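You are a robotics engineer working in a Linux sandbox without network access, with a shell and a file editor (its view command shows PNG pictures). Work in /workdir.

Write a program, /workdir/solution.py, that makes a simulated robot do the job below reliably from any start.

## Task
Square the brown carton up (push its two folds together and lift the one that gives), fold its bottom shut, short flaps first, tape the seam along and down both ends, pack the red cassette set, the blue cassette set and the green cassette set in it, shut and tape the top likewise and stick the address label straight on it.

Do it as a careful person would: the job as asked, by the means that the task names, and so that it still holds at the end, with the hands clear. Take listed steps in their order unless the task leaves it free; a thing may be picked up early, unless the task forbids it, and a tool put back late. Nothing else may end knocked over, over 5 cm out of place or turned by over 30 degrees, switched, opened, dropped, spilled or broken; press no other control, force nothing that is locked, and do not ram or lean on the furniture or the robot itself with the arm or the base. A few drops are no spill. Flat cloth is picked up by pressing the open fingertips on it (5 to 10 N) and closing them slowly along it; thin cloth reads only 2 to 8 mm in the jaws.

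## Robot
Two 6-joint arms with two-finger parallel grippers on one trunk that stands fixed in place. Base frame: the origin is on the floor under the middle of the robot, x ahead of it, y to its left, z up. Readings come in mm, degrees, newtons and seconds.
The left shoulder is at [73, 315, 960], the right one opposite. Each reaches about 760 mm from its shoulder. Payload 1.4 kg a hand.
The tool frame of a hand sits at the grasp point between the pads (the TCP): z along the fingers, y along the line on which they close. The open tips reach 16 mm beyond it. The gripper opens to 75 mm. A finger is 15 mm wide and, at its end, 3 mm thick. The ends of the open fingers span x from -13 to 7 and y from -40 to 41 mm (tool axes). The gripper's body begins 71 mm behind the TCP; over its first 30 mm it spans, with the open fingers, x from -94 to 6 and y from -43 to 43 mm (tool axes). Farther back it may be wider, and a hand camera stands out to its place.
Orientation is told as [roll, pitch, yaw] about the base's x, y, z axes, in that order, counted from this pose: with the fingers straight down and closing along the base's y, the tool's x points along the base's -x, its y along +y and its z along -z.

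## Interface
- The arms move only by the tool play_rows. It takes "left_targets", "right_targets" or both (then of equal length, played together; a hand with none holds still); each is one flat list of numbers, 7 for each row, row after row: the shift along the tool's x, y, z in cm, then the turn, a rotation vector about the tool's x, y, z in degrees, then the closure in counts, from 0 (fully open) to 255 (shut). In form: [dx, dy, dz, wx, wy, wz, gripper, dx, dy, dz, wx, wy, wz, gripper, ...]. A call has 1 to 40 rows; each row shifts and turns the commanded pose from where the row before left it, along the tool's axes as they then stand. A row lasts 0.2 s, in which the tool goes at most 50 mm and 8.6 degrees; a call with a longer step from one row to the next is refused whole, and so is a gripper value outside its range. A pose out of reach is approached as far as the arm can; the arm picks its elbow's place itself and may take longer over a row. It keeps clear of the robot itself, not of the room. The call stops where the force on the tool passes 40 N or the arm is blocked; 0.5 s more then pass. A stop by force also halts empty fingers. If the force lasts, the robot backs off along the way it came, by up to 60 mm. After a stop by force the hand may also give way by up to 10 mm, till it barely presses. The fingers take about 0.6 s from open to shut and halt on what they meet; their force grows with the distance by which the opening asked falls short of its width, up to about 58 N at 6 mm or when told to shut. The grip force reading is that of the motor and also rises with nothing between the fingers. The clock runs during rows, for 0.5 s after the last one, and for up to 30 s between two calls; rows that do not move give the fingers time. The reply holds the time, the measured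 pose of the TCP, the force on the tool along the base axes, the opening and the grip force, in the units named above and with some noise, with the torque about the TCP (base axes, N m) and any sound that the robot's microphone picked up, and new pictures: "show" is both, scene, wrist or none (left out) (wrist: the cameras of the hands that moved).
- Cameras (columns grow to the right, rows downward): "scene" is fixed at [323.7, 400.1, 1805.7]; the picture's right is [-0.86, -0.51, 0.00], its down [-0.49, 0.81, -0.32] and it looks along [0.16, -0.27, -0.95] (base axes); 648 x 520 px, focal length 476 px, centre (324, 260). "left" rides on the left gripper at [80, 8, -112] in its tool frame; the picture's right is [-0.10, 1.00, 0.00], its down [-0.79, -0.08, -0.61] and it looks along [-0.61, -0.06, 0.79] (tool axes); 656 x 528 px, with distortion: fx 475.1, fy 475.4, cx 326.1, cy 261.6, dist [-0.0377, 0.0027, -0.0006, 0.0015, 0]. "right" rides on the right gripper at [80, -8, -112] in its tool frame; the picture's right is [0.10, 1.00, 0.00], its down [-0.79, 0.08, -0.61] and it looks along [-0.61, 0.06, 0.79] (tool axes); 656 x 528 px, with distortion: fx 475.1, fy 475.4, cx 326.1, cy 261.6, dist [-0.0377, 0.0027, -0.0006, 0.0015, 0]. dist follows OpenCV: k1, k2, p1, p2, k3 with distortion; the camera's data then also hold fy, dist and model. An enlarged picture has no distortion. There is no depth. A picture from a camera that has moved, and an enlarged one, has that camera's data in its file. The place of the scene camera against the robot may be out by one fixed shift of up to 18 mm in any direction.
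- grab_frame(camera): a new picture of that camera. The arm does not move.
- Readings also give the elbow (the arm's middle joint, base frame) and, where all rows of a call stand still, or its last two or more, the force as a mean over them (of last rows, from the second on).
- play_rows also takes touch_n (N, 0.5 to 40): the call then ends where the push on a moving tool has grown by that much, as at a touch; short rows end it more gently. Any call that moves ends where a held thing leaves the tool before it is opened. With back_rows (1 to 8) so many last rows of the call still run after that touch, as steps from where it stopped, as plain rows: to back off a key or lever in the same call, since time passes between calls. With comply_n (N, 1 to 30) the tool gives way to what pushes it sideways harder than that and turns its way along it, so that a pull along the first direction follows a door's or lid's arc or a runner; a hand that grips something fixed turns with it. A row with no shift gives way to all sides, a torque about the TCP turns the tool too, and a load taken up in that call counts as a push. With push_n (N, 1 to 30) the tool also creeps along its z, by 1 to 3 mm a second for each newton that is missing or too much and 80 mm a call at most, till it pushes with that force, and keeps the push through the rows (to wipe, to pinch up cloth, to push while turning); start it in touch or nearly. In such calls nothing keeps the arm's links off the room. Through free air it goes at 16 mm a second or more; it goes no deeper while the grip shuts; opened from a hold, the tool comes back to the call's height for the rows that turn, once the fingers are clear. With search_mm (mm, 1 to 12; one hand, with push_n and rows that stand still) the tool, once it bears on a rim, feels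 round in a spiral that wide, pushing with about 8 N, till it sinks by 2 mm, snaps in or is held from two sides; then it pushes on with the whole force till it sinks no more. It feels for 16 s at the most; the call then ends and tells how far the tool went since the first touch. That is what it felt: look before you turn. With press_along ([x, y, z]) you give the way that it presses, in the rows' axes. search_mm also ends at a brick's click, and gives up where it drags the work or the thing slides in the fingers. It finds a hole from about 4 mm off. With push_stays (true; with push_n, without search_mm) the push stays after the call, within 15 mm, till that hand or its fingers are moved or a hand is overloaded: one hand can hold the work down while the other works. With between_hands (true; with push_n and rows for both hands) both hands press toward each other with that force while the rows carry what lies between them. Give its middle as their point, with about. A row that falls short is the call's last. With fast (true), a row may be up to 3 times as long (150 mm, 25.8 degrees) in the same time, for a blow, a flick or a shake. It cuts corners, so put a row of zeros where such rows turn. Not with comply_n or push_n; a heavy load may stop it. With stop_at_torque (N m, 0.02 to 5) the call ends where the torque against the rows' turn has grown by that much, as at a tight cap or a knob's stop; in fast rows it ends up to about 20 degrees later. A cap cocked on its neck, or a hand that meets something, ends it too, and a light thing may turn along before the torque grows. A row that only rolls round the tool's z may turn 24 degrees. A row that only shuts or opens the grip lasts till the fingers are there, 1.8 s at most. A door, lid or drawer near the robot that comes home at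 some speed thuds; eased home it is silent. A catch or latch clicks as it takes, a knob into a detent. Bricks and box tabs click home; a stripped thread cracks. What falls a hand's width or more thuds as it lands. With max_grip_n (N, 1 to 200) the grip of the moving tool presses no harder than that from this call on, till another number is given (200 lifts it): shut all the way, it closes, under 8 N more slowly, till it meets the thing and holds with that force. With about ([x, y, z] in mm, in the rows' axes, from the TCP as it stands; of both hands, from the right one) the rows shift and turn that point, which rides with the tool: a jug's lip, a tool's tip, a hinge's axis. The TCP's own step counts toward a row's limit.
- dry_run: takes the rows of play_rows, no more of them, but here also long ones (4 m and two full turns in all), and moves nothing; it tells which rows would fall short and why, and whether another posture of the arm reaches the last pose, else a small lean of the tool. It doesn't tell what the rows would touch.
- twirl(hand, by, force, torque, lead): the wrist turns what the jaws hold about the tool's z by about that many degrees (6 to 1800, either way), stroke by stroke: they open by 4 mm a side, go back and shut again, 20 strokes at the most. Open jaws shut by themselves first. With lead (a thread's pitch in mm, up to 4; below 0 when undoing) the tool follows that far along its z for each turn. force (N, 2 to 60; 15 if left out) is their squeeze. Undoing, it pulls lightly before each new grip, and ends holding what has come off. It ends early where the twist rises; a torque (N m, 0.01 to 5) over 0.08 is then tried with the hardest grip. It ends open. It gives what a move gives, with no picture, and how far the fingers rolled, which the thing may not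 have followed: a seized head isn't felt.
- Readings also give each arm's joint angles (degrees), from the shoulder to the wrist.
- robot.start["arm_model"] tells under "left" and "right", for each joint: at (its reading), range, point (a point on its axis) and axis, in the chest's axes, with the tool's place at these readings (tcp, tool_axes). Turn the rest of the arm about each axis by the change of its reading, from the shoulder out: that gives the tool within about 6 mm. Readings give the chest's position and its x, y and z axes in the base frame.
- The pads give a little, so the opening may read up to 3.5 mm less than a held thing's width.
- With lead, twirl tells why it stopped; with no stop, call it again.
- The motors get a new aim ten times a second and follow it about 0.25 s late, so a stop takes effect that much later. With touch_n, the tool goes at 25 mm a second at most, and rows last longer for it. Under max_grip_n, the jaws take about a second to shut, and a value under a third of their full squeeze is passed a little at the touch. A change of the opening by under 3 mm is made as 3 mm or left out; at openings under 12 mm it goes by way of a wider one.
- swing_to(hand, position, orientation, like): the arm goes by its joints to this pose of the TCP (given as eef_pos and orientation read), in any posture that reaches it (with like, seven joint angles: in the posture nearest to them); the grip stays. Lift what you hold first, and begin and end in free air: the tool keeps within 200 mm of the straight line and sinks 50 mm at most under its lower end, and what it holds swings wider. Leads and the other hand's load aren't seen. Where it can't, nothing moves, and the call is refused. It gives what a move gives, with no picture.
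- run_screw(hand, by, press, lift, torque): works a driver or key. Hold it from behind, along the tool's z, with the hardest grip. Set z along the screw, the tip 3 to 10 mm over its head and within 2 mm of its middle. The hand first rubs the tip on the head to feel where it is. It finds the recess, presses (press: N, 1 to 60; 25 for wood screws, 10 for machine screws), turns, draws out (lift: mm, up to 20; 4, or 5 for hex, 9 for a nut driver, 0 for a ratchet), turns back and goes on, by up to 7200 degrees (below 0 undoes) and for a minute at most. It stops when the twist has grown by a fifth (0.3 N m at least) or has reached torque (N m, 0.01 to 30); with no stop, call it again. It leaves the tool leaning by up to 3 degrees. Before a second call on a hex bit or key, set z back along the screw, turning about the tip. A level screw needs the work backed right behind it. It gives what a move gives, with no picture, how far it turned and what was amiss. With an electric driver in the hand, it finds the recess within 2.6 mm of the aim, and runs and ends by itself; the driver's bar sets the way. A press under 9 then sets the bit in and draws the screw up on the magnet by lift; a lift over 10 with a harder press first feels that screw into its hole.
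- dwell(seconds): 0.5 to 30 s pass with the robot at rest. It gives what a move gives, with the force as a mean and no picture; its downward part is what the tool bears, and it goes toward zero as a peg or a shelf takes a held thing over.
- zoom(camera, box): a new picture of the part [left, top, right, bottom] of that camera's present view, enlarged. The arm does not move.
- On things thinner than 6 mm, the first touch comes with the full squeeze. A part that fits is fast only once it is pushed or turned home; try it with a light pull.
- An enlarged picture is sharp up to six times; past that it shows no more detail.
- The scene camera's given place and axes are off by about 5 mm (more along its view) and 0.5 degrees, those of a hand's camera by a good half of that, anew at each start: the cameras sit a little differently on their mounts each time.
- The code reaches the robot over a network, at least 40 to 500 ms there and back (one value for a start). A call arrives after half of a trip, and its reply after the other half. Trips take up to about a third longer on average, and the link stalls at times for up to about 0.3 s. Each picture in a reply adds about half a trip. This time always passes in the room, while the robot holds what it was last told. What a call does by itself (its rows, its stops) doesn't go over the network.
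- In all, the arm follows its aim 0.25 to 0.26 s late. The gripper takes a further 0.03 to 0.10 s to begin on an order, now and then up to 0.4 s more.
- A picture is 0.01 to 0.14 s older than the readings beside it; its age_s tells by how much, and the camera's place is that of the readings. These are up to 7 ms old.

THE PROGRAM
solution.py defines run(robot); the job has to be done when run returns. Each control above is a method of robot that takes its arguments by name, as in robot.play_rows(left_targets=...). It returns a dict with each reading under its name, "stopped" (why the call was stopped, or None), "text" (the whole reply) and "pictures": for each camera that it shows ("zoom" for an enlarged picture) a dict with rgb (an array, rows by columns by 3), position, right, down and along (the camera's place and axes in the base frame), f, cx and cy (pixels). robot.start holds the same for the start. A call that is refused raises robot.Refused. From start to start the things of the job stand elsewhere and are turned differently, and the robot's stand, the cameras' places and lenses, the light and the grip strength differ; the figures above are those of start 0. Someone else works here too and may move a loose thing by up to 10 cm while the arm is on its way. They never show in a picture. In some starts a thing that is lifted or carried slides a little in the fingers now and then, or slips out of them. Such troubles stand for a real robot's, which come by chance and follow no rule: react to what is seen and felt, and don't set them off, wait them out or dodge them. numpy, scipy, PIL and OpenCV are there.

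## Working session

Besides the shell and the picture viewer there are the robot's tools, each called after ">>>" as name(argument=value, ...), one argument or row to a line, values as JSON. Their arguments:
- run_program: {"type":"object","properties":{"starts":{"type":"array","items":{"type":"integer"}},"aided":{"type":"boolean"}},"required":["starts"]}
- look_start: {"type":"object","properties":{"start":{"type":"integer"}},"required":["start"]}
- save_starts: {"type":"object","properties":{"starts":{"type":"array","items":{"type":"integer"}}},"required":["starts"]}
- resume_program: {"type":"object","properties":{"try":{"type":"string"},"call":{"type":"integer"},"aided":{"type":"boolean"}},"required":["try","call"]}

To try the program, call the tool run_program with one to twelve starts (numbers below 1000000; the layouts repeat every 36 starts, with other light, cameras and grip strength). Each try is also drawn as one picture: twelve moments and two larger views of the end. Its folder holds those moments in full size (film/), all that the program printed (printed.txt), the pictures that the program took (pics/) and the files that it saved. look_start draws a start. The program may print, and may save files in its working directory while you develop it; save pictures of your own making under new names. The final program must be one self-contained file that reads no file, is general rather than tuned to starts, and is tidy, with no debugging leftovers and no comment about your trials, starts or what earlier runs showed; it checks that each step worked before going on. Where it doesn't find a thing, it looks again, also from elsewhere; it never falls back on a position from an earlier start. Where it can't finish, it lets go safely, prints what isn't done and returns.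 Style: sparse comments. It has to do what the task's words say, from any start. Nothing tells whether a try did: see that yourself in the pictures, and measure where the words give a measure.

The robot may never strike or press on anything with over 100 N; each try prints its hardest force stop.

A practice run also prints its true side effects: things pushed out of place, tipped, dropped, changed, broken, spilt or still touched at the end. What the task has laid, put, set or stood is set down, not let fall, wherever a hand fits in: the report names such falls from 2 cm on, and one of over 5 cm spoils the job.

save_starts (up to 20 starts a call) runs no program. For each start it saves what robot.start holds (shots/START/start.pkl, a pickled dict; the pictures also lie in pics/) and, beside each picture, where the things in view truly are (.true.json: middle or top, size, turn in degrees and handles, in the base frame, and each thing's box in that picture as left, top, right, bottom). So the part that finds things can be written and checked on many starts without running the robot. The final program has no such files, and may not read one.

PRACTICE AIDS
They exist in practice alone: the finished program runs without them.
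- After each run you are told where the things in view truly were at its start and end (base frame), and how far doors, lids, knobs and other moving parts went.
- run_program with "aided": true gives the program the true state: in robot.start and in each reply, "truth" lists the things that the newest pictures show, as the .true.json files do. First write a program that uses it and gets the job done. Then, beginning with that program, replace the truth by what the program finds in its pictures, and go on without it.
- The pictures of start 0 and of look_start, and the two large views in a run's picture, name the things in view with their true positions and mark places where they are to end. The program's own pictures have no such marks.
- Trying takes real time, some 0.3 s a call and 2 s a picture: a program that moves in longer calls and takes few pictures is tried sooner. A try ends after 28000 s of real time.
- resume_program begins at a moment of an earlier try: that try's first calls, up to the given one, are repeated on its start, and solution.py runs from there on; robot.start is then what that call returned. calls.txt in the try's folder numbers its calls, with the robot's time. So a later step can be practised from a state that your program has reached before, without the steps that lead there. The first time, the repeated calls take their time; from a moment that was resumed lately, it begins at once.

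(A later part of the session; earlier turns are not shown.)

```bash
cd /workdir && cat src/main.py src/dbg.py && cat src/shut.py
```

```text
def work_spot(b, height, under):
    """Where the standing carton is best folded and taped."""
    a, blocks = b.a, b.blocks('carton', *ORDER)
    places = sorted(itertools.product(range(400, 561, 20), range(-120, 161, 20), range(-60, -14, 5)),
                    key=lambda p: norm(vec(p[0] - 485, p[1] + 50, (p[2] + 40) * 4)))
    best = -np.inf, None
    for x, y, yaw in places:
        box = Carton((x, y, TABLE + height), yaw, under=[under] * 4)
        rim = outline(Block((x, y, TABLE + 30), yaw, box.body().size))
        score = min(inside(b.table, rim).min() - 10, gap(rim, blocks[1:]) - 45, 8)
        for plan, bonus in ((taping_plan, 0), (straddle_plan, 1), (first_plan, 2)):
            score = min(score, plan(a, box, blocks)[0] + bonus) if score > best[0] else score
        best = max(best, (score, box), key=lambda option: option[0])
        if score >= 8:
            break
    note('spot', best[0], best[1].middle, bearing(best[1].axes[:, 0]))
    return best[1]


def choose_spots(b):
    b.spot, b.packing_spot = work_spot(b, 119, 0), work_spot(b, 50, 90)


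STEPS = [('find the things', Bench.take_stock), ('find room to work', choose_spots), ('make room', make_room), ('open the carton', open_carton), ('stand it up', stand_up),
         ('square it', square), ('fold the bottom shut', shut), ('tape the bottom', tape)]
np.set_printoptions(precision=1,suppress=True,linewidth=200)
import pickle,copy,time,traceback
_log=open('log.txt','w')
def fmt(x):
    if isinstance(x,(float,np.floating)): return '%.1f'%x
    if isinstance(x,np.ndarray): return np.array2string(x,precision=2 if np.abs(x).max(initial=0)<1.01 else 1,suppress_small=True).replace('\n','')
    if isinstance(x,(list,tuple)): return '('+' '.join(map(fmt,x))+')'
    if isinstance(x,dict): return ' '.join(f'{k}={fmt(v)}' for k,v in x.items())
    return str(x)
def note(*a): print(*map(fmt,a),file=_log,flush=True)
FAKE=False; _B=[None]; _T=[None]
class Tap:
    def __init__(s,r,n=0): s.r,s.n,s.truth,s.last=r,n,[],None; _T[0]=s
    def __getattr__(s,n):
        f=getattr(s.r,n)
        if n in('start','Refused'): return f
        def g(**k):
            s.n+=1; r=f(**k)
            if r.get('pictures'): s.truth=r.get('truth',[])
            h=[l for l in r.get('text','').split('\n') if l.startswith('heard')]
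            if h: note('   call',s.n,*h)
            return r
        return g
def ang(T):
    d={t['name'].replace('brown carton ',''):t['now'] for t in T if 'now' in t}
    w=[v if k[0] in 'lr' else 180-v for k,v in d.items() if 'wall' in k]
    f=' '.join(k[0].upper()+k.split()[1][0]+':%d'%round(v) for k,v in sorted(d.items(),key=lambda kv:kv[0].split()[1]+kv[0]) if 'flap' in k and abs(v)>=1)
    c={t['name'][13:]:t for t in T if t['name'].startswith('brown carton')}
    mid=[np.add(c[p]['centre'],c[q]['centre'])/2 for p,q in(('','back wall'),('left wall','right wall')) if p in c and q in c]
    return 'W',w[0] if w else None,f,mid[:1] or [t['centre'] for k,t in c.items() if k==''],[(t['yaw'],t['tilt']) for k,t in c.items() if k=='']
def spy(b,tag=''):
    a=b.a
    if FAKE: return
    if tag=='seen': note('  seen',b.box.middle,bearing(b.box.axes[:,0]),b.box.shear,b.box.folds,'|',*ang(_T[0].truth)); return
    if SPY: a.robot.zoom(camera='scene',box=_box(b,b.box.middle,520))
    note('  #%d'%_T[0].n,tag,*(ang(_T[0].truth) if SPY else ()),*[(s[0],a.lag(s).round().astype(int).tolist(),a.force(s).round().astype(int).tolist(),a.opening(s)) for s in SIDES])
def gspy(b,grip,tag=''):
    if FAKE: return
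    a=b.a; p,R=a.pose('right'); G=R@grip[1].T; p=p-G@grip[0]; box=b.box; loc=lambda p,m,A:((p-m)@A-vec(0,0,49.5)).round().astype(int).tolist(); out=[]
    if SPY:
        a.robot.zoom(camera='scene',box=_box(b,(box.middle+p)/2,600)); t=thing('red tape gun'); W=ang(_T[0].truth)
        if t and W[3] and W[4]:
            d=t[0]['tilt']-np.degrees(np.arccos(G[2,2])); GT=rot(np.cross(Z,G[:,2]),d)@G; yaw=bearing(box.axes[:,0]); yaw+=wrap(W[4][0][0]-yaw,180)
            out=['true',loc(np.array(t[0]['centre'])+GT@ROLLER,W[3][0],rot(Z,yaw)),'dtilt',d,W[2],W[3][0],W[4][0][0]]
    note('  #%d'%_T[0].n,tag,'roller',loc(p,box.middle,box.axes),*out,'F',(a.force('right')@box.axes).round(),(a.force('left')@box.axes).round(),a.opening('right'))
def _box(b,middle,size):
    w=b.e.whole; full=vec(*w.rgb.shape[1::-1]); half=full/2*np.clip(size*w.K[0,0]/norm(middle-w.p)/full[1],1/6,.99); c=np.clip(w.project(middle),half,full-half)
    return [int(v) for v in(*(c-half),*(c+half))]
def thing(name): return [t for t in _T[0].truth if t['name']==name]
_view0=Eyes.view
def _view(self,source,picture):
    v=_view0(self,source,picture); v.truth=_T[0].truth; v.t=self.a.reply['time']; v.n=_T[0].n; v.cal=dict(FOOT),dict(ZERO),copy.deepcopy(self.error),dict(self.white)
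    if not FAKE:
        with open('views.pkl','ab') as f: pickle.dump({k:(cv2.imencode('.jpg',x,[1,97])[1] if k=='rgb' else x) for k,x in vars(v).items() if k not in('masks','free')},f)
    return v
Eyes.view=_view
def enc(x):
    if isinstance(x,(Block,Carton,View)): return ('@',type(x).__name__,{k:v for k,v in vars(x).items() if k not in('masks','free','truth','cal')})
    if isinstance(x,dict): return {k:enc(v) for k,v in x.items()}
    return x
def dec(x):
    if isinstance(x,tuple) and len(x)==3 and isinstance(x[0],str) and x[0]=='@':
        o=object.__new__(globals()[x[1]]); vars(o).update(x[2]); return o
    if isinstance(x,dict): return {k:dec(v) for k,v in x.items()}
    return x
def save(b,name):
    if FAKE: return
    st=dict(b={k:v for k,v in vars(b).items() if k not in('a','e')},a={k:v for k,v in vars(b.a).items() if k not in('robot','reply')},
            e={k:v for k,v in vars(b.e).items() if k not in('a','robot')},FOOT=dict(FOOT),ZERO=dict(ZERO),reply={k:v for k,v in b.a.reply.items() if k!='pictures'},call=_T[0].n)
    pickle.dump(enc(st),open(f'ck_{name}.pkl','wb')); note('== checkpoint',name,'call',_T[0].n,'t',b.a.reply['time'],'cpu',time.process_time())
def resumed(robot,path):
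    st=dec(pickle.load(open(path,'rb'))); FOOT.update(st['FOOT']); ZERO.update(st['ZERO'])
    if FAKE: robot.put(st['reply'])
    b=object.__new__(Bench); b.a=object.__new__(Arms); b.e=object.__new__(Eyes)
    vars(b).update(st['b']); vars(b.a).update(st['a']); vars(b.e).update(st['e'])
    b.a.robot=b.e.robot=Tap(robot,st['call']); b.a.reply=st['reply']; b.e.a=b.a; b.e.place(b.e.whole)
    return b
def run(robot):
    b=_B[0]=resumed(robot,FROM) if FROM else Bench(Tap(robot))
    try:
        for i,(name,step) in enumerate(STEPS):
            if FIRST_STEP<=i<=LAST_STEP:
                note('>>',i,name); step(b); save(b,i)
        if 'extra' in globals(): extra(b); save(b,'x')
    except Exception:
        note(traceback.format_exc()[-900:])
        if FAKE: raise
CREASE = 160.0, 330.0
FAR, NEAR, FIRST, SECOND = FLAPS
FAR_FINGER = vec(0, -39, 16)


def poke(box, flap, angles, radius, along):
    """Where a fingertip bears on a flap at these angles, and the force that it takes."""
    angles = np.asarray(angles, float)
    push = -box.flap_axes(flap, angles)[..., 0] * (CREASE[flap[0]] / radius * np.clip(angles / 15, 0, 1))[:, None]
    return box.on_flap(flap, angles, radius, along, 4), push


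def tip_path(side, tips, forces, Rs, at=TIP):
    return [braced(side, t - R @ at, R, f, at) for t, f, R in zip(tips, forces, np.broadcast_to(Rs, (len(tips), 3, 3)))]


def tip_plan(a, side, tips, Rs, blocks, touched, width=0, at=TIP, other=False):
    Rs = repeated(Rs, len(tips)) if Rs.ndim == 3 else Rs
    ps = tips - Rs @ at
    return a.score(side, ps, Rs, width, blocks, touched, other), ps, Rs


def pinch_plan(a, side, box, flap, angles, grips, blocks):
    """The best way to pinch a flap and turn it through these angles: score, positions and axes."""
    along, radius, lean, roll = np.array(list(itertools.product(*grips, (90, -90))), float).T[..., None]
    ps = box.on_flap(flap, angles, radius, along)
    Rs = box.flap_axes(flap, angles) @ rot(X, 180 - lean) @ rot(Z, roll)
    around = blocks + [box.flap(f) for f in FLAPS if f != flap]
    score = np.minimum(a.score(side, ps[:, ::2], Rs[:, ::2], 6, around, [box.body(False)], False),
                       a.score(side, *approach(ps, Rs), 36, around + [box.body(False)], other=False))
    return best_path((score, ps, Rs))


def parts(b):
    """The things on the table, with the carton as its body and its four flaps."""
    return b.blocks('carton') + [b.box.body(False)] + [b.box.flap(f) for f in FLAPS]


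def pinch(b, side, p, R):
    b.a.closure[side] = counts(36)
    b.a.reach(side, p - R[:, 2] * 60, R, parts(b))
    b.a.move(side, p, R, speed=15)
    b.a.grip(side, 0, max_grip_n=30)


def unpinch(a, side, p, R):
    a.move(side, p, R, speed=8)
    a.grip(side, 22)
    a.shift(side, -R[:, 2] * 60, speed=15)


def bearing_down(side, ps, Rs):
    return [braced(side, p, R, -Z * 2, np.zeros(3)) for p, R in zip(ps, Rs)]


def straddle_plan(a, box, blocks):
    """The open left hand leads the near short flap down; the open right hand follows on the far one and spans both."""
    length, across = box.axes.T[:2]
    lead = vec(-12, 0, 8, 15, 22, 30, 38, 45, 52, 60, 70, 80, 90, 100, 100, 100, 100)
    trail = vec(-12, 0, 9, 18, 27, 35, 42, 47, 51, 55, 58, 60, 62, 65, 76, 87, 97)
    ways = {'left': (*poke(box, NEAR, lead, np.interp(lead, (0, 60), (58, 42)), 0), frame(length * sin(54) - Z * cos(54), across), TIP),
            'right': (*poke(box, FAR, trail, 62.5, -25), rot(length, np.interp(trail, (0, 97), (35, 17))) @ frame(-Z, -length), FAR_FINGER)}
    around = blocks + [box.flap(f) for f in LONG]
    score = min(tip_plan(a, s, tips, np.broadcast_to(Rs, (1, len(tips), 3, 3)), around, [], 75, at)[0][0] for s, (tips, _, Rs, at) in ways.items())
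    return score, {s: tip_path(s, *way) for s, way in ways.items()}


def first_plan(a, box, blocks):
    angles = np.linspace(box.folds[2], 70, 13)
    return pinch_plan(a, 'left', box.but(folds=(95, 95, *box.folds[2:])), FIRST, angles, ((75, 82, 88), (42, 50, 56), (60, 70, 80)), blocks)


def shut(b):
    """Pushes both short flaps flat, traps them under one long flap and folds the other in."""
    a, box, blocks = b.a, b.box, b.blocks('carton')
    length, across = box.axes.T[:2]
    score, paths = straddle_plan(a, box, blocks)
    note('straddle', score, paths['left'][0][1].T @ box.axes)
    a.closure = dict.fromkeys(SIDES, 0)
    a.travel_both({s: (path[0][0] - path[0][1][:, 2] * 50, path[0][1]) for s, path in paths.items()}, parts(b))
    a.play({s: glide(a.aim[s], path[0], 15) for s, path in paths.items()})
    a.play(paths)
    note('right', (a.point('right') - box.middle) @ box.axes, 'left', (a.point('left') - box.middle) @ box.axes)
    spy(b, 'straddled')
    a.shift('left', Z * 15 - length * 15, speed=8)
    a.shift('left', Z * 10 - length * 50)
    b.set_box(box.but(folds=(97, 97, *box.folds[2:])))
    score, ps, Rs = first_plan(a, box, blocks)
    note('first', score, (ps[0] - box.middle) @ box.axes, Rs[0].T @ box.axes)
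    pinch(b, 'left', ps[0], Rs[0])
    path = bearing_down('left', ps, Rs)
    a.play({'left': path[:10]})
    spy(b, 'first')
    a.shift('right', Z * 25 - across * 3, speed=8)
    a.shift('right', Z * 75 - across * 15)
    a.play({'left': path[10:] + path[-1:] * 5 + path[:9:-1]})
    spy(b, 'first')
    b.set_box(box.but(folds=(90, 90, 55, box.folds[3])))
    angles = vec(-18, -8, 0, 7, 15, 22, 30, 40, 50, 60, 70, 80, 92) + min(0, box.folds[3]) * np.linspace(1, 0, 13)
    tips, forces = poke(box, SECOND, angles, 60, -62)
    leans = hands(bearing(across) + vec(0, 15, 30), (30, 42), (0,))
    score, _, axes = best_path(tip_plan(a, 'right', tips, leans, blocks, [box.flap(SECOND, angles), box.body(False)], other=True))
    note('second', score, axes[0].T @ box.axes)
    pushing = tip_path('right', tips, forces, axes)
    a.closure['right'] = 255
    a.travel('right', *pushing[0], parts(b))
    holding_back = [braced('left', ps[10], Rs[10], -Z * 2 - f * (1, 1, 0), np.zeros(3)) for f in forces]
    a.play({'right': pushing + pushing[-1:] * 3, 'left': holding_back})
    spy(b, 'second')
    unpinch(a, 'left', ps[6], Rs[6])
    a.play({'right': list(zip(tips - axes @ TIP, axes))[:5:-1]})
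    a.shift('right', Z * 40 - across * 20)
    b.set_box(box.but(folds=(85, 85, 30, 44)))
    b.see_box((8, 5, 1, 8))
```

```bash
cd /workdir && cat src/motion.py src/space.py
```

```text
class Trouble(Exception):
    """A step did not work."""


def glide(a, b, speed=30.0, turn=6.0, about=None, steps=None):
    """Poses along the straight way from pose a to pose b; about is the tool point that goes straight."""
    about = np.zeros(3) if about is None else about
    w = rotvec(a[1].T @ b[1])
    pa, pb = a[0] + a[1] @ about, b[0] + b[1] @ about
    far = max(np.linalg.norm(pb - pa), np.linalg.norm(b[0] - a[0]))
    n = steps or int(max(1, np.ceil(far / speed), np.ceil(np.linalg.norm(w) / turn)))
    path = []
    for t in np.arange(1, n + 1) / n:
        R = a[1] @ from_rotvec(w * t)
        path.append((pa + (pb - pa) * t - R @ about, R))
    return path


def repeated(Rs, count):
    return np.repeat(Rs[:, None], count, 1)


def counts(width):
    return int(np.clip(255 * (1 - width / 75), 0, 255))


class Arms:
    """Keeps the commanded poses of both hands and plays paths on them."""

    def __init__(self, robot):
        self.robot = robot
        self.reply = robot.start
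        self.trim = {s: np.zeros(6) for s in SIDES}
        self.weight = {s: None for s in SIDES}
        self.aim = {s: self.pose(s) for s in SIDES}
        self.command = {s: self.told(s) for s in SIDES}
        self.closure = {s: 0 if self.opening(s) > 70 else 255 for s in SIDES}
        self.load = {s: None for s in SIDES}
        self.random = np.random.default_rng(0)

    def resume(self):
        """Takes the hands' aims from where they are."""
        self.aim = {s: self.pose(s) for s in SIDES}

    def told(self, side):
        return np.array(self.reply[side + '_eef_pos']), from_rpy(self.reply[side + '_orientation'])

    def joints(self, side):
        """The true angles of the joints."""
        q = read_joints(side, *self.told(side)) + ZERO[side]
        return q + droop(side, q, self.weight[side])

    def pose(self, side):
        return forward(side, self.joints(side))[:2]

    def opening(self, side):
        return self.reply[side + '_opening']

    def force(self, side):
        return np.array(self.reply.get(side + '_mean force', self.reply[side + '_wrist_force']))

    def borne(self, side, p, R, *closure):
        """The pose to ask for so that the hand with its load comes to (p, R)."""
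        q = inverse(side, p, R)[0]
        sag = 0 if self.weight[side] is None else yielding(side, q, *self.weight[side])
        return *read_pose(side, q - droop(side, q, self.weight[side]) - ZERO[side] + sag + self.trim[side]), *closure

    def rows(self, side, path):
        p0, R0 = self.command[side]
        rows = []
        for p, R, *closure in path:
            if closure:
                self.closure[side] = closure[0]
            rows += [*(R0.T @ (p - p0) / 10), *rotvec(R0.T @ R), self.closure[side]]
            p0, R0 = p, R
        return [float(v) for v in rows]

    def refine(self, paths):
        """Splits the steps that are too long for one row."""
        fine, last = {s: [] for s in paths}, dict(self.command)
        for row in zip(*paths.values()):
            steps = max(len(glide(last[s], pose, 48, 8.3)) for s, pose in zip(paths, row))
            for s, pose in zip(paths, row):
                fine[s] += glide(last[s], pose, steps=steps)[:-1] + [pose]
                last[s] = pose
        return fine

    def play(self, paths, **options):
        """Plays {side: poses} together; returns why it stopped early, or None."""
        count = max(len(p) for p in paths.values())
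        paths = {s: list(p) + [p[-1] if p else self.aim[s]] * (count - len(p)) for s, p in paths.items()}
        fine = self.refine({s: [self.borne(s, *pose) for pose in p] for s, p in paths.items()})
        for first in range(0, len(next(iter(fine.values()))), 40):
            part = {s: p[first:first + 40] for s, p in fine.items()}
            targets = {s + '_targets': self.rows(s, p) for s, p in part.items()}
            self.reply = self.robot.play_rows(**targets, **options)
            short = re.findall(r'short by ([\d.]+) mm and ([\d.]+) degrees', self.reply['text'])
            stopped = self.reply['stopped'] or (any(float(far) > 6 or float(turn) > 3 for far, turn in short) and 'out of reach')
            for s, p in part.items():
                self.command[s] = self.told(s) if stopped else p[-1][:2]
                self.aim[s] = self.pose(s) if stopped else paths[s][-1][:2]
            if self.reply['stopped']:
                self.command = {s: self.told(s) for s in SIDES}
            if 'out of reach' in self.reply['text']: note('REACH', self.reply['text'].partition('out of reach')[2][:260].replace('\n', ' '))
            if stopped:
                note('STOP', self.reply['time'], self.reply['stopped'])
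                return stopped
        return None

    def follow(self, side, path, **options):
        """Plays a path through free air, and makes up for it if the arm then stands off its aim."""
        self.trim[side] = np.zeros(6)
        stopped = self.play({side: path}, **options)
        if not stopped and np.abs(self.posture(side) - self.joints(side)).max() > (1.6 if self.weight[side] is None else 4):
            note('resync', side, self.posture(side) - self.joints(side))
            self.command[side] = self.borne(side, *self.pose(side))
            stopped = self.play({side: path[-1:] * 2})
        return stopped

    def level(self, side):
        """In free air: trims the joints until they read as they are meant to."""
        for _ in range(2):
            self.trim[side] = self.trim[side] + self.posture(side) - self.joints(side)
            self.play({side: [self.aim[side]] * 2})

    def move(self, side, p, R=None, speed=30.0, turn=6.0, about=None, rest=0, **options):
        goal = (np.array(p, float), self.aim[side][1] if R is None else R)
        return self.play({side: glide(self.aim[side], goal, speed, turn, about) + [goal] * rest}, **options)

    def shift(self, side, d, **options):
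        return self.move(side, self.aim[side][0] + d, **options)

    def grip(self, side, width, **options):
        self.closure[side] = counts(width)
        self.play({side: [self.aim[side]]}, **options)
        return self.opening(side)

    def hold(self, side, balls, weight=0.0, at=None):
        """Notes what the hand carries: balls round it, and its weight and where that acts, in the tool's axes."""
        self.load[side], self.weight[side] = balls, (Z * weight, at) if weight else None

    def posture(self, side):
        return inverse(side, *self.aim[side])[0]

    def width(self, side):
        return max(self.opening(side), 75 * (1 - self.closure[side] / 255))

    def balls(self, side):
        return arm_balls(side, self.posture(side), self.width(side), self.load[side])

    def clearance(self, side, q, blocks, other=True):
        balls = arm_balls(side, q, self.width(side), self.load[side])
        clear = np.minimum(gap(balls, blocks), gap(balls[..., 4:, :], ROBOT_BODY))
        return np.minimum(clear, gap_between(balls, self.balls(OTHER[side]))) if other else clear

    def route(self, side, goal, blocks, margin=25.0):
        """Postures from here to the goal between which the joints can turn evenly without a knock."""
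        start = self.posture(side)
        ends = np.clip(self.clearance(side, np.array([start, goal]), blocks) - 3, -50, margin)
        tcp = forward(side, np.array([start, goal]))[0]

        def free(a, b):
            q = np.linspace(a, b, int(np.abs(a - b).max() / 2.5) + 2)
            p = forward(side, q)[0]
            need = np.minimum(margin, (ends + 0.2 * norm(p[:, None] - tcp)).min(-1))
            return (self.clearance(side, q, blocks) >= need).all()

        if free(start, goal):
            return [start, goal]
        trees = [[start]], [[goal]]
        for pose, tree in zip((self.aim[side], forward(side, goal)), trees):
            for d in (Z * 60, Z * 150, pose[1][:, 2] * -80, pose[1][:, 2] * -80 + Z * 80):
                q, room = inverse(side, pose[0] + d, pose[1])
                if room > 1 and free(tree[0][0], q):
                    tree.append([tree[0][0], q])
        pairs = sorted(itertools.product(*trees), key=lambda t: len(t[0]) + len(t[1]))
        for a, b in pairs:
            if free(a[-1], b[-1]):
                return a + b[::-1]
        for attempt in range(400):
            q = (start + goal) / 2 + vec(0, -20, -10, 0, 0, 0) + self.random.normal(0, 12 + attempt / 10, 6)
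            q = np.clip(q, LIMITS[:, 0] + 8, LIMITS[:, 1] - 8)
            q[2] = max(q[2], 35)
            if self.clearance(side, q, blocks) < margin or norm(inverse(side, *forward(side, q)[:2])[0] - q) > 1:
                continue
            reached = []
            for tree in trees:
                branch = next((b for b in tree[:12] if free(b[-1], q)), None)
                if branch is not None:
                    reached.append(branch)
                    tree.append(branch + [q])
            if len(reached) == 2:
                return reached[0] + [q] + reached[1][::-1]
        raise Trouble(f'no free way for the {side} arm')

    def travel_path(self, side, p, R, blocks, speed=42.0, turn=7.5, margin=25.0):
        goal, room = inverse(side, np.array(p, float), R)
        if room < 0 or self.clearance(side, goal, blocks) < -3:
            raise Trouble(f'the {side} arm cannot get to its place')
        stops = self.route(side, goal, blocks, margin)
        q = np.concatenate([np.linspace(a, b, 60) for a, b in zip(stops, stops[1:])])
        ps, Rs, _ = forward(side, q)
        cost = np.maximum.reduce([norm(np.diff(ps, axis=0)) / speed, np.abs(np.diff(q, axis=0)).max(-1) / 12,
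                                  norm(rotvec(np.swapaxes(Rs[:-1], 1, 2) @ Rs[1:])) / turn])
        cost = np.concatenate([[0], np.cumsum(cost + 1e-6)])
        at = np.linspace(0, cost[-1], int(cost[-1]) + 2)[1:]
        at = np.insert(at, -1, at[-1] - 0.3 * at[0])
        return list(zip(*forward(side, np.column_stack([np.interp(at, cost, j) for j in q.T]))[:2]))

    def travel(self, side, p, R, blocks, speed=42.0, turn=7.5, margin=25.0, **options):
        return self.follow(side, self.travel_path(side, p, R, blocks, speed, turn, margin), **options)

    def reach(self, side, p, R, blocks):
        """Travels to a pose, with the other arm parked if it is in the way."""
        try:
            path = self.travel_path(side, p, R, blocks)
        except Trouble:
            self.park(OTHER[side], blocks)
            path = self.travel_path(side, p, R, blocks)
        return self.follow(side, path)

    def score(self, side, p, R, width, blocks, touched=(), other=True, load=None):
        """How good paths (last but one axis of p) are: joint room and clearance, capped where ample."""
        q, room = inverse(side, p, R)
        score = np.minimum(room.min(-1), 15) - 30 * (np.abs(np.diff(q, axis=-2)) > 120).any((-1, -2))
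        for part in np.array_split(np.flatnonzero(score > 0), 1 + room.size // 400):
            balls = arm_balls(side, q[part], width, load)
            clear = np.minimum(gap(balls, blocks), gap(balls[..., 4:, :], ROBOT_BODY))
            clear = np.minimum(clear, gap(arm_balls(side, q[part], width, tips=False), touched) + 6)
            if other:
                clear = np.minimum(clear, gap_between(balls, self.balls(OTHER[side])) - 4)
            score[part] = np.minimum(score[part], clear.min(-1) * 0.75)
        return score

    def pair(self, plans, widths=(0, 0), count=30):
        """Of each hand's (scores, positions, axes), the best two paths on which the arms stay apart, and their score."""
        tops = [np.argsort(-plans[s][0])[:count] for s in SIDES]
        moments = np.unique(np.linspace(0, plans['left'][1].shape[1] - 1, 7).astype(int))
        left, right = (arm_balls(s, inverse(s, *(x[top][:, moments] for x in plans[s][1:]))[0], width)
                       for s, top, width in zip(SIDES, tops, widths))
        apart = np.array([gap_between(balls, right).min(-1) for balls in left])
        scores = [plans[s][0][top] for s, top in zip(SIDES, tops)]
        total = np.minimum(np.minimum.outer(*scores), (apart - 6) / 2)
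        best = np.unravel_index(np.argmax(total + 0.05 * np.add.outer(*scores)), total.shape)
        return total[best], {s: (plans[s][1][top[i]], plans[s][2][top[i]]) for s, top, i in zip(SIDES, tops, best)}

    def lag(self, side, at=TIP):
        (p, R), (aim, axes) = self.pose(side), self.aim[side]
        return aim + axes @ at - p - R @ at

    def feel(self, side, way, far, step=5.0, at=TIP):
        """Creeps along way until the tool's point at stays behind; returns where that point is, or None."""
        free = self.lag(side, at) @ way
        for _ in range(int(np.ceil(far / step))):
            self.shift(side, way * step, speed=step / 2)
            if self.reply['stopped'] or self.lag(side, at) @ way - free > 2.5:
                p, R = self.pose(side)
                return p + R @ at
        return None

    def park(self, side, blocks):
        self.travel(side, *forward(side, vec(-40, -5, 88, 75, 90, 0))[:2], blocks)

    def point(self, side, at=TIP):
        p, R = self.pose(side)
        return p + R @ at

    def settle(self, side, goal, at=TIP, within=0.8, mask=1.0):
        """Corrects the command until the tool's point at reads as goal."""
        for _ in range(4):
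            miss = (goal - self.point(side, at)) * mask
            if norm(miss) < within:
                break
            self.shift(side, miss * min(1.0, 8 / norm(miss)), speed=4)

    def travel_both(self, goals, blocks):
        """Brings both hands to their goals, one after the other, in an order that leaves room."""
        for first in (*SIDES, None):
            if first is None:
                first = 'left'
                self.park('right', blocks)
            home = self.aim[first]
            try:
                path = self.travel_path(first, *goals[first], blocks)
                self.aim[first] = goals[first]
                self.travel_path(OTHER[first], *goals[OTHER[first]], blocks)
            except Trouble:
                continue
            finally:
                self.aim[first] = home
            self.follow(first, path)
            return self.travel(OTHER[first], *goals[OTHER[first]], blocks)
        raise Trouble('the arms cannot both get to their places')
# Balls (x, y, z, radius) that cover the arm's links, the hand and one finger.
LINK_BALLS = (
    np.array([(0, 0, z, 42) for z in (70, 135, 200, 264)], float),
    np.array([(x, 0, 60, r) for x, r in ((40, 40), (90, 34), (140, 32), (190, 34), (245, 44))], float),
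    np.array([(40, 0, 0, 34), (74, 0, 38, 34), (74, 0, 62, 32)], float))
HAND_BALLS = np.array([(x, y, -78, 14) for x in (-83, -57, -31, -5) for y in (-31, 0, 31)]
                      + [(-85, 0, -102, 14), (-44, 0, -112, 30), (-44, 0, -140, 30), (-44, 0, -168, 34)]
                      + [(x, 0, -126, 9) for x in (5, 25, 45, 65)] + [(88, 0, -123, 21)], float)
FINGER_BALLS = np.array([(1, 1, 12, 4), (2, 2, -3, 4), (-16, 2, -3, 4), (0, 5, -25, 6), (-16, 5, -25, 6),
                         (-34, 5, -25, 6), (-3, 10, -50, 10), (-27, 10, -50, 10), (-52, 10, -50, 10),
                         (-84, 10, -61, 10)], float)
FINGER_HULL = np.array([(6, 1.5, 14, 1), (-5, 1.5, 14, 1)] + [(x, y, -70, 1) for x in (6, -94) for y in (0, 22)], float)


class Block:
    """A box with its middle, its axes and its full size."""

    def __init__(self, middle, axes, size):
        self.middle, self.size = np.array(middle, float), np.array(size, float)
        self.axes = rot(Z, axes) if np.isscalar(axes) else axes

    def distance(self, points):
        d = np.abs((points - self.middle) @ self.axes) - self.size / 2
        return norm(np.maximum(d, 0)) + np.minimum(d.max(-1), 0)


def place_balls(balls, p, R):
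    centres = p[..., None, :] + balls[:, :3] @ np.swapaxes(R, -1, -2)
    return np.concatenate([centres, np.broadcast_to(balls[:, 3:], centres.shape[:-1] + (1,))], -1)


def arm_balls(side, q, width, load=None, tips=True):
    """Balls round the arm in postures q; without tips the finger ends are left out."""
    p, R, links = forward(side, q)
    finger = FINGER_BALLS[0 if tips else 3:] + vec(0, width / 2, 0, 0)
    hand = [HAND_BALLS, finger, finger * vec(1, -1, 1, 1)] + ([] if load is None else [load])
    parts = [place_balls(b, *link) for b, link in zip(LINK_BALLS, links)]
    return np.concatenate(parts + [place_balls(np.concatenate(hand), p, R)], -2)


def arm_solids(side, q, width, load=None):
    """Groups of balls whose hulls cover the arm, for what it hides from a camera."""
    p, R, links = forward(side, q)
    finger = FINGER_HULL + vec(0, width / 2, 0, 0)
    hand = [HAND_BALLS[:13], HAND_BALLS[13:16], HAND_BALLS[16:], finger, finger * vec(1, -1, 1, 1)] + ([] if load is None else [load])
    return [place_balls(b, *link) for b, link in zip(LINK_BALLS, links)] + [place_balls(b, p, R) for b in hand]


def outline(block, spacing=20.0):
    """Points round a block at its middle height, as balls without size."""
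    corners = block.size[:2] / 2 * np.array([(1, 1), (-1, 1), (-1, -1), (1, -1), (1, 1)])
    rim = np.concatenate([np.linspace(p, q, int(norm(q - p) / spacing) + 1, False) for p, q in zip(corners, corners[1:])])
    return np.pad(block.middle + rim @ block.axes[:, :2].T, ((0, 0), (0, 1)))


def gap(balls, blocks):
    """The least distance between the balls and the blocks."""
    least = np.full(balls.shape[:-2], 1e3)
    for block in blocks:
        least = np.minimum(least, (block.distance(balls[..., :3]) - balls[..., 3]).min(-1))
    return least


def gap_between(a, b):
    """The least distance between two arms; the robot wants more room round the links than round the hands."""
    ra, rb = (c[..., 3] + 9 * (np.arange(c.shape[-2]) < 12) for c in (a, b))
    return (norm(a[..., :, None, :3] - b[..., None, :, :3]) - ra[..., :, None] - rb[..., None, :]).min((-1, -2))


TABLE_TOP = Block((600, 0, TABLE - 50), 0, (1200, 2400, 100))
ROBOT_BODY = [Block((0, 0, 870), 0, (330, 900, 50)), Block((0, 0, 1200), 0, (70, 70, 700)),
              Block((0, 0, 1620), 0, (260, 420, 220))]


def hand(azimuth, tilt, roll=0.0):
    """Tool axes: fingers lean from straight down toward azimuth, then the hand rolls about them."""
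    return rot(Z, azimuth) @ rot(Y, -np.asarray(tilt, float)) @ DOWN @ rot(Z, roll)


def hands(azimuths, tilts, rolls):
    return hand(*np.array(list(itertools.product(azimuths, tilts, rolls)), float).T)


def easel(foot, yaw, width=425.0):
    """The leaning leaflet and its stand; foot is the middle of its lower edge, which runs along yaw."""
    back = np.cross(heading(yaw), Z)
    back *= np.sign(back[0])
    axes = frame(Z * cos(30) + back * sin(30), back)
    return Block(vec(*foot[:2], TABLE) + axes @ vec(0, 60, 140), axes, (width, 125, 325))
```

```bash
cd /workdir && cat src/box.py src/bench.py src/erect.py src/turn.py src/find.py
```

```text
LENGTH, WIDTH, DEPTH, FLAP = 200.0, 140.0, 96.0, 72.0
SHORT, LONG = [(0, 1), (0, -1)], [(1, 1), (1, -1)]
FLAPS = SHORT + LONG
CASSETTE = vec(112, 37, 72)


class Carton:
    """The carton: its middle, its axes (along its length, across it, out of the end being worked on),
    the angle between its walls and the angles by which the flaps of that end and of the other are folded in."""

    def __init__(self, middle, axes, shear=90.0, folds=(0, 0, 0, 0), under=(0, 0, 0, 0)):
        self.middle, self.shear = np.array(middle, float), shear
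        self.axes = rot(Z, axes) if np.isscalar(axes) else axes
        self.folds, self.under = np.array(folds, float), np.array(under, float)

    def but(self, **changes):
        return Carton(**{**vars(self), **changes})

    def at(self, *local):
        return self.middle + self.axes @ vec(*local)

    def wall(self, flap):
        """The middle of a wall (axis, sign) and its outward normal."""
        (axis, sign), c, s = flap, cos(self.shear), sin(self.shear)
        out = self.axes @ (Y if axis else vec(s, -c, 0)) * sign
        return self.at(*(vec(c, s, 0) * WIDTH if axis else X * LENGTH) * sign / 2) + 2 * out, out

    def flap_axes(self, flap, angle, end=1):
        """Outward, along the crease and toward the free edge, for a flap folded in by angle."""
        out, up = self.wall(flap)[1], self.axes[:, 2] * end
        crease = np.cross(up, out)
        return rot(crease, -np.asarray(angle, float)) @ np.column_stack([out, crease, up])

    def on_flap(self, flap, angle, radius, along=0.0, off=0.0, end=1):
        hinge = self.wall(flap)[0] + self.axes[:, 2] * (44, 48)[flap[0]] * end
        local = np.stack(np.broadcast_arrays(off, along, radius), -1)[..., None]
        return hinge + (self.flap_axes(flap, angle, end) @ local)[..., 0]

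    def flap(self, flap, angle=None, end=1):
        angle = (self.folds if end > 0 else self.under)[FLAPS.index(flap)] if angle is None else angle
        middle = self.on_flap(flap, angle, FLAP / 2, end=end)
        return Block(middle[..., None, :] if np.ndim(angle) else middle, self.flap_axes(flap, angle, end), (3, (134, 196)[flap[0]], FLAP))

    def walls(self):
        return [Block(self.wall(f)[0], self.flap_axes(f, 0), ((3, WIDTH, 88), (3, LENGTH, DEPTH))[f[0]]) for f in FLAPS]

    def plates(self):
        return self.walls() + [self.flap(f, end=end) for end in (1, -1) for f in FLAPS]

    def body(self, flaps=True):
        """A block round the carton, with or without the flaps of the end being worked on."""
        above, below = (FLAP * max(cos(f.min()), 0.03) for f in (self.folds if flaps else vec(90), self.under))
        size = LENGTH + 8 + WIDTH * abs(cos(self.shear)), WIDTH * sin(self.shear) + 8, DEPTH + above + below
        return Block(self.at(0, 0, (above - below) / 2), self.axes, size)


def lying(x, y, yaw, shear=2.0, lift=0.0):
    """The carton on its front wall, whose middle is at (x, y), with its bottom as the end being worked on."""
    u = heading(yaw)
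    middle = vec(x, y, TABLE + lift + 3.7 + WIDTH / 2 * sin(shear)) + u * WIDTH / 2 * cos(shear)
    return Carton(middle, np.column_stack([u, Z, np.cross(u, Z)]), shear)


def cassette(x, y, yaw, lift=0.0):
    return Block((x, y, TABLE + lift + CASSETTE[2] / 2), yaw, CASSETTE)
ORDER = ('red', 'blue', 'green')
SIGHTS = ((0, 50, 430), (25, 68, 520), (-25, 38, 480), (0, 78, 600))


class Bench:
    """The robot and what it knows of the things on the table."""

    def __init__(self, robot):
        self.a = Arms(robot)
        self.e = Eyes(self.a)
        self.things = {}
        self.table = self.box = self.gun = self.label = self.spot = self.packing_spot = None

    def blocks(self, *without):
        return [TABLE_TOP] + [block for name, block in self.things.items() if name not in without]

    def solids(self, *without):
        """What may stand between a camera and a thing."""
        return [Block(b.middle, b.axes, b.size * 0.85) for b in self.blocks(*without)[1:]]

    def set_box(self, box):
        self.box, self.things['carton'] = box, box.body()

    def set_gun(self, pose):
        self.gun, self.things['gun'] = pose, Block((*pose[:2], TABLE + 29), pose[2], (310, 128, 58))

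    def set_label(self, pose):
        middle = vec(*pose[:2], TABLE + 38) + 14 * heading(pose[2] + 90)
        self.label, self.things['feeder'] = pose, Block(middle, pose[2], (122, 144, 76))

    def views(self, target, sides=SIDES, sight=SIGHTS[0], size=420.0):
        turn, dip, distance = sight
        for side in sides:
            self.e.aim(side, target, self.blocks(), bearing(target - FOOT[side]) + (10 + turn) * SIGN[side], dip, distance)
        return [self.e.hand(side) for side in sides] + [self.e.scene(target, size)]

    def search(self, name, find, target, sides=SIDES):
        """Looks toward the target from one place after another until find makes the thing out."""
        for turn, sight in enumerate(SIGHTS):
            found = find(self.views(target, sides, sight, 420 + 150 * turn))
            if found is not None:
                return found
        raise Trouble(f'the {name} is not to be seen')

    def find_box(self, views, loose):
        """The opened carton; loose tells how far its place, its turn, its shear and its flaps may be out."""
        box, body, others = self.box, self.things['carton'], self.solids('carton')
        model = lambda k: box.but(middle=vec(*k[:2], box.middle[2]), axes=rot(Z, k[2]) @ box.axes, shear=k[3], folds=k[4:])
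        fitted = lambda places: best_fit(lambda k: model(k).plates(), [(*p, box.shear, *box.folds) for p in places],
                                         np.repeat(loose, (2, 1, 1, 4)), views, 'card', others, 10, least=0.62)
        values = fitted([(*box.middle[:2], 0)])
        if values is None:
            level, top = np.flatnonzero(np.abs(body.axes[2]) < 0.5), 2 * (body.middle[2] - TABLE)
            places = locate([(plan_of(views, 'card', share * top, others), body.size[level]) for share in (0.1, 0.4, 0.7)], count=2)
            values = fitted([(*(p + box.middle - body.middle)[:2], wrap(p[2] - bearing(body.axes[:, level[0]]), 180)) for p in places])
        return None if values is None else model(values)

    def see_box(self, loose=(6, 3, 0.5, 3), sides=SIDES):
        self.set_box(self.search('carton', lambda views: self.find_box(views, loose), self.box.middle, sides))
        spy(self, 'seen')
        return self.box

    def take_stock(self):
        views, marks = self.e.survey()
        self.table, self.things['leaflet'] = find_table(views), find_leaflet(marks)
        behind, room = self.solids(), Block((600, 0, TABLE), 0, (1200, 2400, 190))

        def found(name, find):
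            for x, y in ((350, 300), (350, -300), (550, 450), (550, -450), (450, 0), (450, 0)):
                pose = find()
                if pose is not None:
                    return pose
                side = 'left' if y >= 0 else 'right'
                views.append(self.e.look(side, vec(x, y, TABLE), self.blocks() + [room], 0, 75, 560))
            raise Trouble(f'the {name} is not to be seen')

        flat = found('carton', lambda: find_flat(views, behind))
        self.set_gun(found('tape gun', lambda: find_gun(views, behind)))
        sets = [found(f'{c} cassette set', lambda: find_cassette(views, c, behind, self.blocks())) for c in ORDER]
        self.e.shift(-Z * np.mean([flat[3], np.median(sets, 0)[3] - 1]), views)
        self.set_box(lying(*flat[:3]))
        self.set_label(found('label', lambda: find_label(views, self.table, behind)))
        self.things.update({c: cassette(*pose[:3]) for c, pose in zip(ORDER, sets)})
def approach(ps, Rs, backs=(60, 30, 0)):
    """The poses by which the hand comes in along its fingers to the first pose of each path."""
    return ps[:, :1] - np.outer(backs, (1, 1, 1)) * Rs[:, :1, :, 2], repeated(Rs[:, 0], len(backs))


def best_path(plan):
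    return [x[np.argmax(plan[0])] for x in plan]


def standing_plan(a, box, spot, blocks):
    """Score, path and hand for pinching the lying carton's upper bottom flap, turning it up and taking it over spot."""
    flap, t, options = (1, 1), np.linspace(0, 1, 25), []
    pitch, on = np.minimum(90, 144 * t), np.clip(1.5 * t - 0.4, 0, 1)
    middles = box.middle + np.outer(on, spot.middle - box.middle)
    middles[:, 2] = TABLE + 74 * cos(pitch) + 120 * sin(pitch) + np.minimum(25, 100 * t)
    along, lean, roll = np.array(list(itertools.product((-50, -25, 0, 25, 50), range(-50, 51, 10), (90, -90))), float).T
    for side, bend in itertools.product(SIDES, (25, 35)):
        swing = wrap(bearing(spot.axes[:, 0]) - bearing(box.axes[:, 0]) + 90 + 90 * SIGN[side])
        track = [box.but(middle=m, axes=R) for m, R in zip(middles, rot(Z, swing * on) @ rot(box.axes[:, 0], -pitch) @ box.axes)]
        bends = np.minimum(0, pitch - bend)
        ps = np.stack([c.on_flap(flap, angle, 44, along) for c, angle in zip(track, bends)], 1)
        Rs = np.array([c.flap_axes(flap, angle) for c, angle in zip(track, bends)]) @ (rot(X, 180 + lean) @ rot(Z, roll))[:, None]
        score = np.minimum(a.score(side, ps[:, ::3], Rs[:, ::3], 10, blocks, other=False),
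                           a.score(side, *approach(ps, Rs), 75, blocks + [box.flap(f) for f in FLAPS if f != flap], other=False) + 3)
        options.append((*best_path((np.minimum(score, 10) - np.abs(along) / 25 - bend / 10 + 2.5, ps, Rs)), side))
    return max(options, key=lambda option: option[0])


def stand_up(b):
    """Stands the tube on its top flaps at the work spot."""
    a, box = b.a, b.box
    score, ps, Rs, side = standing_plan(a, box, b.spot, b.blocks('carton'))
    note('stand', score, side, ps[0], Rs[0][:, 2])
    a.park(OTHER[side], b.blocks())
    a.closure[side] = 0
    a.travel(side, ps[0] - Rs[0][:, 2] * 70, Rs[0], b.blocks())
    a.move(side, ps[0], Rs[0], speed=15)
    a.grip(side, 0, max_grip_n=30)
    spy(b, 'pinched')
    a.play({side: [pose for i in range(len(ps) - 1) for pose in glide((ps[i], Rs[i]), (ps[i + 1], Rs[i + 1]))]})
    spy(b, 'turned')
    a.shift(side, -Z * 6, speed=3)
    a.feel(side, -Z, 30)
    spy(b, 'lowered')
    a.grip(side, 40)
    a.shift(side, -Rs[-1][:, 2] * 60)
    b.set_box(b.spot.but(shear=box.shear - 4))
    b.see_box((12, 6, 7, 6))


def squaring_plan(a, box, goal, far, blocks):
    """Both hands on the long flaps: they take the tube to the goal and shear it to far and back to square."""
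    track = [box] + [box.but(middle=p, axes=R) for p, R in glide((box.middle, box.axes), (goal.middle, goal.axes), 15, 4)]
    if far:
        track += [track[-1].but(shear=angle) for angle in (*np.linspace(box.shear, far, 13)[1:], *[far] * 12, *np.linspace(far, 90, 11))]
    along, lean, roll = np.array(list(itertools.product((-50, -25, 0, 25, 50), range(-50, 51, 10), (90, -90))), float).T
    plans = {}
    for side, flap in zip(SIDES, LONG):
        bends = np.r_[box.folds[FLAPS.index(flap)], np.zeros(len(track) - 1)]
        ps = np.stack([c.on_flap(flap, angle, 46, along) for c, angle in zip(track, bends)], 1)
        Rs = np.array([c.flap_axes(flap, angle) for c, angle in zip(track, bends)]) @ (rot(X, 180 + lean) @ rot(Z, roll))[:, None]
        score = np.minimum(a.score(side, ps[:, ::3], Rs[:, ::3], 10, blocks, other=False),
                           a.score(side, *approach(ps, Rs), 40, blocks + [box.flap(f) for f in SHORT], other=False))
        Rs = Rs[:, [0, *range(len(track)), -1]]
        ps = np.hstack([ps[:, :1] - 60 * Rs[:, :1, :, 2], ps, ps[:, -1:] - 60 * Rs[:, -1:, :, 2]])
        plans[side] = score - np.abs(along) / 50, ps, Rs
    return a.pair(plans, (36, 36), 40)


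def square(b):
    """Works the standing tube's creases until it stays square, at the work spot."""
    a, over = b.a, {1: 140.0, -1: 46.0}
    for _ in range(5):
        box = b.box
        way = 1 if box.shear < 90 else -1
        off = abs(box.shear - 90) > 4.5
        if not off and at_spot(b):
            return
        score, plans = squaring_plan(a, box, b.spot, over[way] if off else None, b.blocks('carton'))
        note('square', score, box.shear, over[way])
        a.closure = dict.fromkeys(SIDES, counts(40))
        a.travel_both({s: (ps[0], Rs[0]) for s, (ps, Rs) in plans.items()}, parts(b))
        a.play({s: glide(a.aim[s], (ps[1], Rs[1]), 15) + [(ps[1], Rs[1], 255)] for s, (ps, Rs) in plans.items()}, max_grip_n=30)
        spy(b, 'pinched')
        a.play({s: list(zip(ps, Rs))[1:-1] for s, (ps, Rs) in plans.items()})
        spy(b, 'sheared')
        a.play({s: [(ps[-2], Rs[-2], counts(36))] + glide(a.aim[s], (ps[-1], Rs[-1]), 15) for s, (ps, Rs) in plans.items()})
        b.set_box(b.spot.but(shear=90 if off else box.shear))
        over[way] += off * np.clip(90 - b.see_box((6, 4, 6, 4)).shear, -10, 10)
    if abs(b.box.shear - 90) > 8:
        raise Trouble('the carton does not stay square')


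def at_spot(b):
    return norm((b.box.middle - b.spot.middle)[:2]) < 14 and b.box.axes[:, 0] @ b.spot.axes[:, 0] > cos(6)
def lowest(box):
    """How far the carton's middle lies over its lowest point."""
    body = box.body()
    return np.abs(body.axes[2]) @ body.size / 2 + (box.middle - body.middle)[2] - 1


def carrying_plan(a, box, goal, pitch, blocks):
    """Open hands on both long walls: they raise the carton's near side by pitch and set it down at goal (x, y, yaw of its width)."""
    across, t = box.axes[:, 1], np.linspace(0, 1, 25)
    on = np.clip(1.3 * t - 0.15, 0, 1)
    turns = rot(Z, wrap(goal[2] - bearing(across)) * on) @ rot(across, pitch * on)
    middles = box.middle + np.outer(on, vec(*goal[:2], 0) - box.middle)
    middles[:, 2] = TABLE + vec(*(lowest(box.but(axes=R @ box.axes)) for R in turns)) + np.minimum(16, 110 * np.minimum(t, 1 - t))
    ahead, plans = np.cross(across, Z), {}
    lean, rise, flip = np.array(list(itertools.product(range(35, 66, 5), range(-20, 91, 10), (1, -1))), float).T[..., None]
    for side in SIDES:
        inward = across * SIGN[side]
        fingers = inward * sin(lean) + cos(lean) * (ahead * sin(rise) - Z * cos(rise))
        grips = np.array([frame(z, y) for z, y in zip(fingers, flip * (ahead * cos(rise) + Z * sin(rise)))])
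        Rs = turns @ grips[:, None]
        ps = middles - turns @ inward * (WIDTH / 2 + 7) - Rs @ TIP
        slab = Block(middles[::4, None], turns[::4] @ box.axes, (LENGTH + 8, WIDTH + 8, 250))
        plans[side] = a.score(side, ps[:, ::4], Rs[:, ::4], 50, blocks, [slab], other=False), ps, Rs
    return *a.pair(plans, (50, 50)), turns, box.but(middle=middles[-1], axes=turns[-1] @ box.axes)
LABEL = vec(76, 114)


def gun_parts(x, y, yaw):
    """The handle and the roll of the gun as it lies on its side."""
    at = lambda *local: vec(x, y, TABLE) + rot(Z, yaw) @ vec(*local)
    return [Block(at(-89.5, -20, 29), yaw, (130, 24, 32)), Block(at(35, 8, 29), yaw, (80, 80, 50))]


def label_sheet(x, y, yaw, height=75.0):
    return Block((x, y, TABLE + height), rot(Z, yaw) @ np.column_stack([Z, X, Y]), (0.2, *LABEL))


def find_table(views):
    """The table's near edge and its left and right ends."""
    grey = np.nan_to_num(plan_of(views, 'paper', 0)) > 0.5
    xs, ys = GROUND[:, 0, 0], GROUND[0, :, 1]
    near = np.argmax(grey[:, np.abs(ys) < 450].mean(1) > 0.25)
    ends = ys[ndimage.binary_opening(grey[near + 10:near + 70].mean(0) > 0.5, np.ones(15))]
    return xs[near] - CELL / 2, ends.max(), ends.min()


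def inside(table, points, margin=(0, 0)):
    """How far the points lie within the table's edges, less a margin at its near edge and at its ends."""
    near, left, right = table
    return np.minimum(points[..., 0] - near - margin[0], np.minimum(left - points[..., 1], points[..., 1] - right) - margin[1])


def find_leaflet(marks):
    marks = marks[(marks[:, 2] > TABLE + 85) & (marks[:, 0] > 540) & (np.abs(marks[:, 1]) < 600)]
    if len(marks) < 30:
        raise Trouble('the leaflet is not to be seen')
    feet = marks[:, :2] - np.outer(marks[:, 2] - TABLE, (0.577, 0))
    line = least_squares(lambda k: k[0] + k[1] * feet[:, 1] - feet[:, 0], (np.median(feet[:, 0]), 0), loss='cauchy', f_scale=4).x
    y = np.percentile(marks[np.abs(line[0] + line[1] * feet[:, 1] - feet[:, 0]) < 8, 1], (1, 99)).mean() - 18
    return easel((line[0] + line[1] * y, y), bearing((line[1], 1)), 470)


def find_flat(views, others=()):
    """The flat carton's (x, y, yaw) and how far it seems to lie over the table."""
    shape = lambda k: lying(*k[:3], lift=k[3]).plates()
    guesses = [(*(p[:2] - 70 * heading(p[2])[:2]), p[2], 0) for p in locate([(plan_of(views, 'card', 10, others), (340, 240))], count=2)]
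    values = best_fit(shape, guesses, (7, 7, 2, 6), views, 'card', others, 12)
    if values is None:
        return None
    middle = vec(*values[:2], TABLE + values[3] + 11) + 70 * heading(values[2])

    def slots(yaw):
        lines = middle + np.array(list(itertools.product((-105, -85, -65, 65, 85, 105), range(-40, -19), (0,))))[:, (1, 0, 2)] @ rot(Z, yaw).T
        tones, free = (np.concatenate([v.sample(image(v), lines.reshape(6, -1, 3)) for v in views])
                       for image in (lambda v: v.tones()[..., 1], lambda v: v.free))
        return np.mean((np.median(tones, 1) - tones.min(1))[free.min(1) > 0.9].tolist() or 0.2)

    yaw = wrap(max((values[2], values[2] + 180), key=slots))
    return best_fit(shape, [(*(middle - 70 * heading(yaw))[:2], yaw, values[3])], (2, 2, 1, 3), views, 'card', others, 12)


def find_gun(views, others=()):
    guesses = locate([(plan_of(views, 'red', 57, others), (62, 62), (35, 8)), (plan_of(views, 'red', 42, others), (130, 24), (-90, -20)),
                      (plan_of(views, 'tape', 53, others), (100, 100), (35, 8))], 360, 1, 0.3)
    return best_fit(lambda k: gun_parts(*k)[:1], guesses, (4, 4, 3), views, 'red', [*others, *(gun_parts(*g)[1] for g in guesses)], 4, least=0.4)


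def find_label(views, table, others=()):
    """The label as it lies on its feeder."""
    dark = plan_of(views, 'dark', 72, others) * (inside(table, GROUND, (10, 70)) > 0), (120, 118), (0, 26)
    light = ndimage.grey_closing(np.nan_to_num(plan_of(views, 'paper', 75, others)), 3), LABEL
    guesses = [g for g in locate([dark, dark, light], 360, 8) if abs(wrap(g[2] + 90)) < 75]
    return best_fit(lambda k: [label_sheet(*k)], guesses, (6, 6, 4), views, 'paper', others, 4)


def find_cassette(views, colour, others=(), masked=()):
    """A cassette set that stands on its long edge."""
    clear = np.all([b.distance(GROUND + Z * 30) > 0 for b in [TABLE_TOP, *masked]], 0)
    guesses = locate([(plan_of(views, colour, height, others) * clear, CASSETTE[:2]) for height in (70, 45)])
    return best_fit(lambda k: [cassette(*k)], [(*g, 0) for g in guesses], (8, 8, 5, 3), views, colour, others, 6)
```

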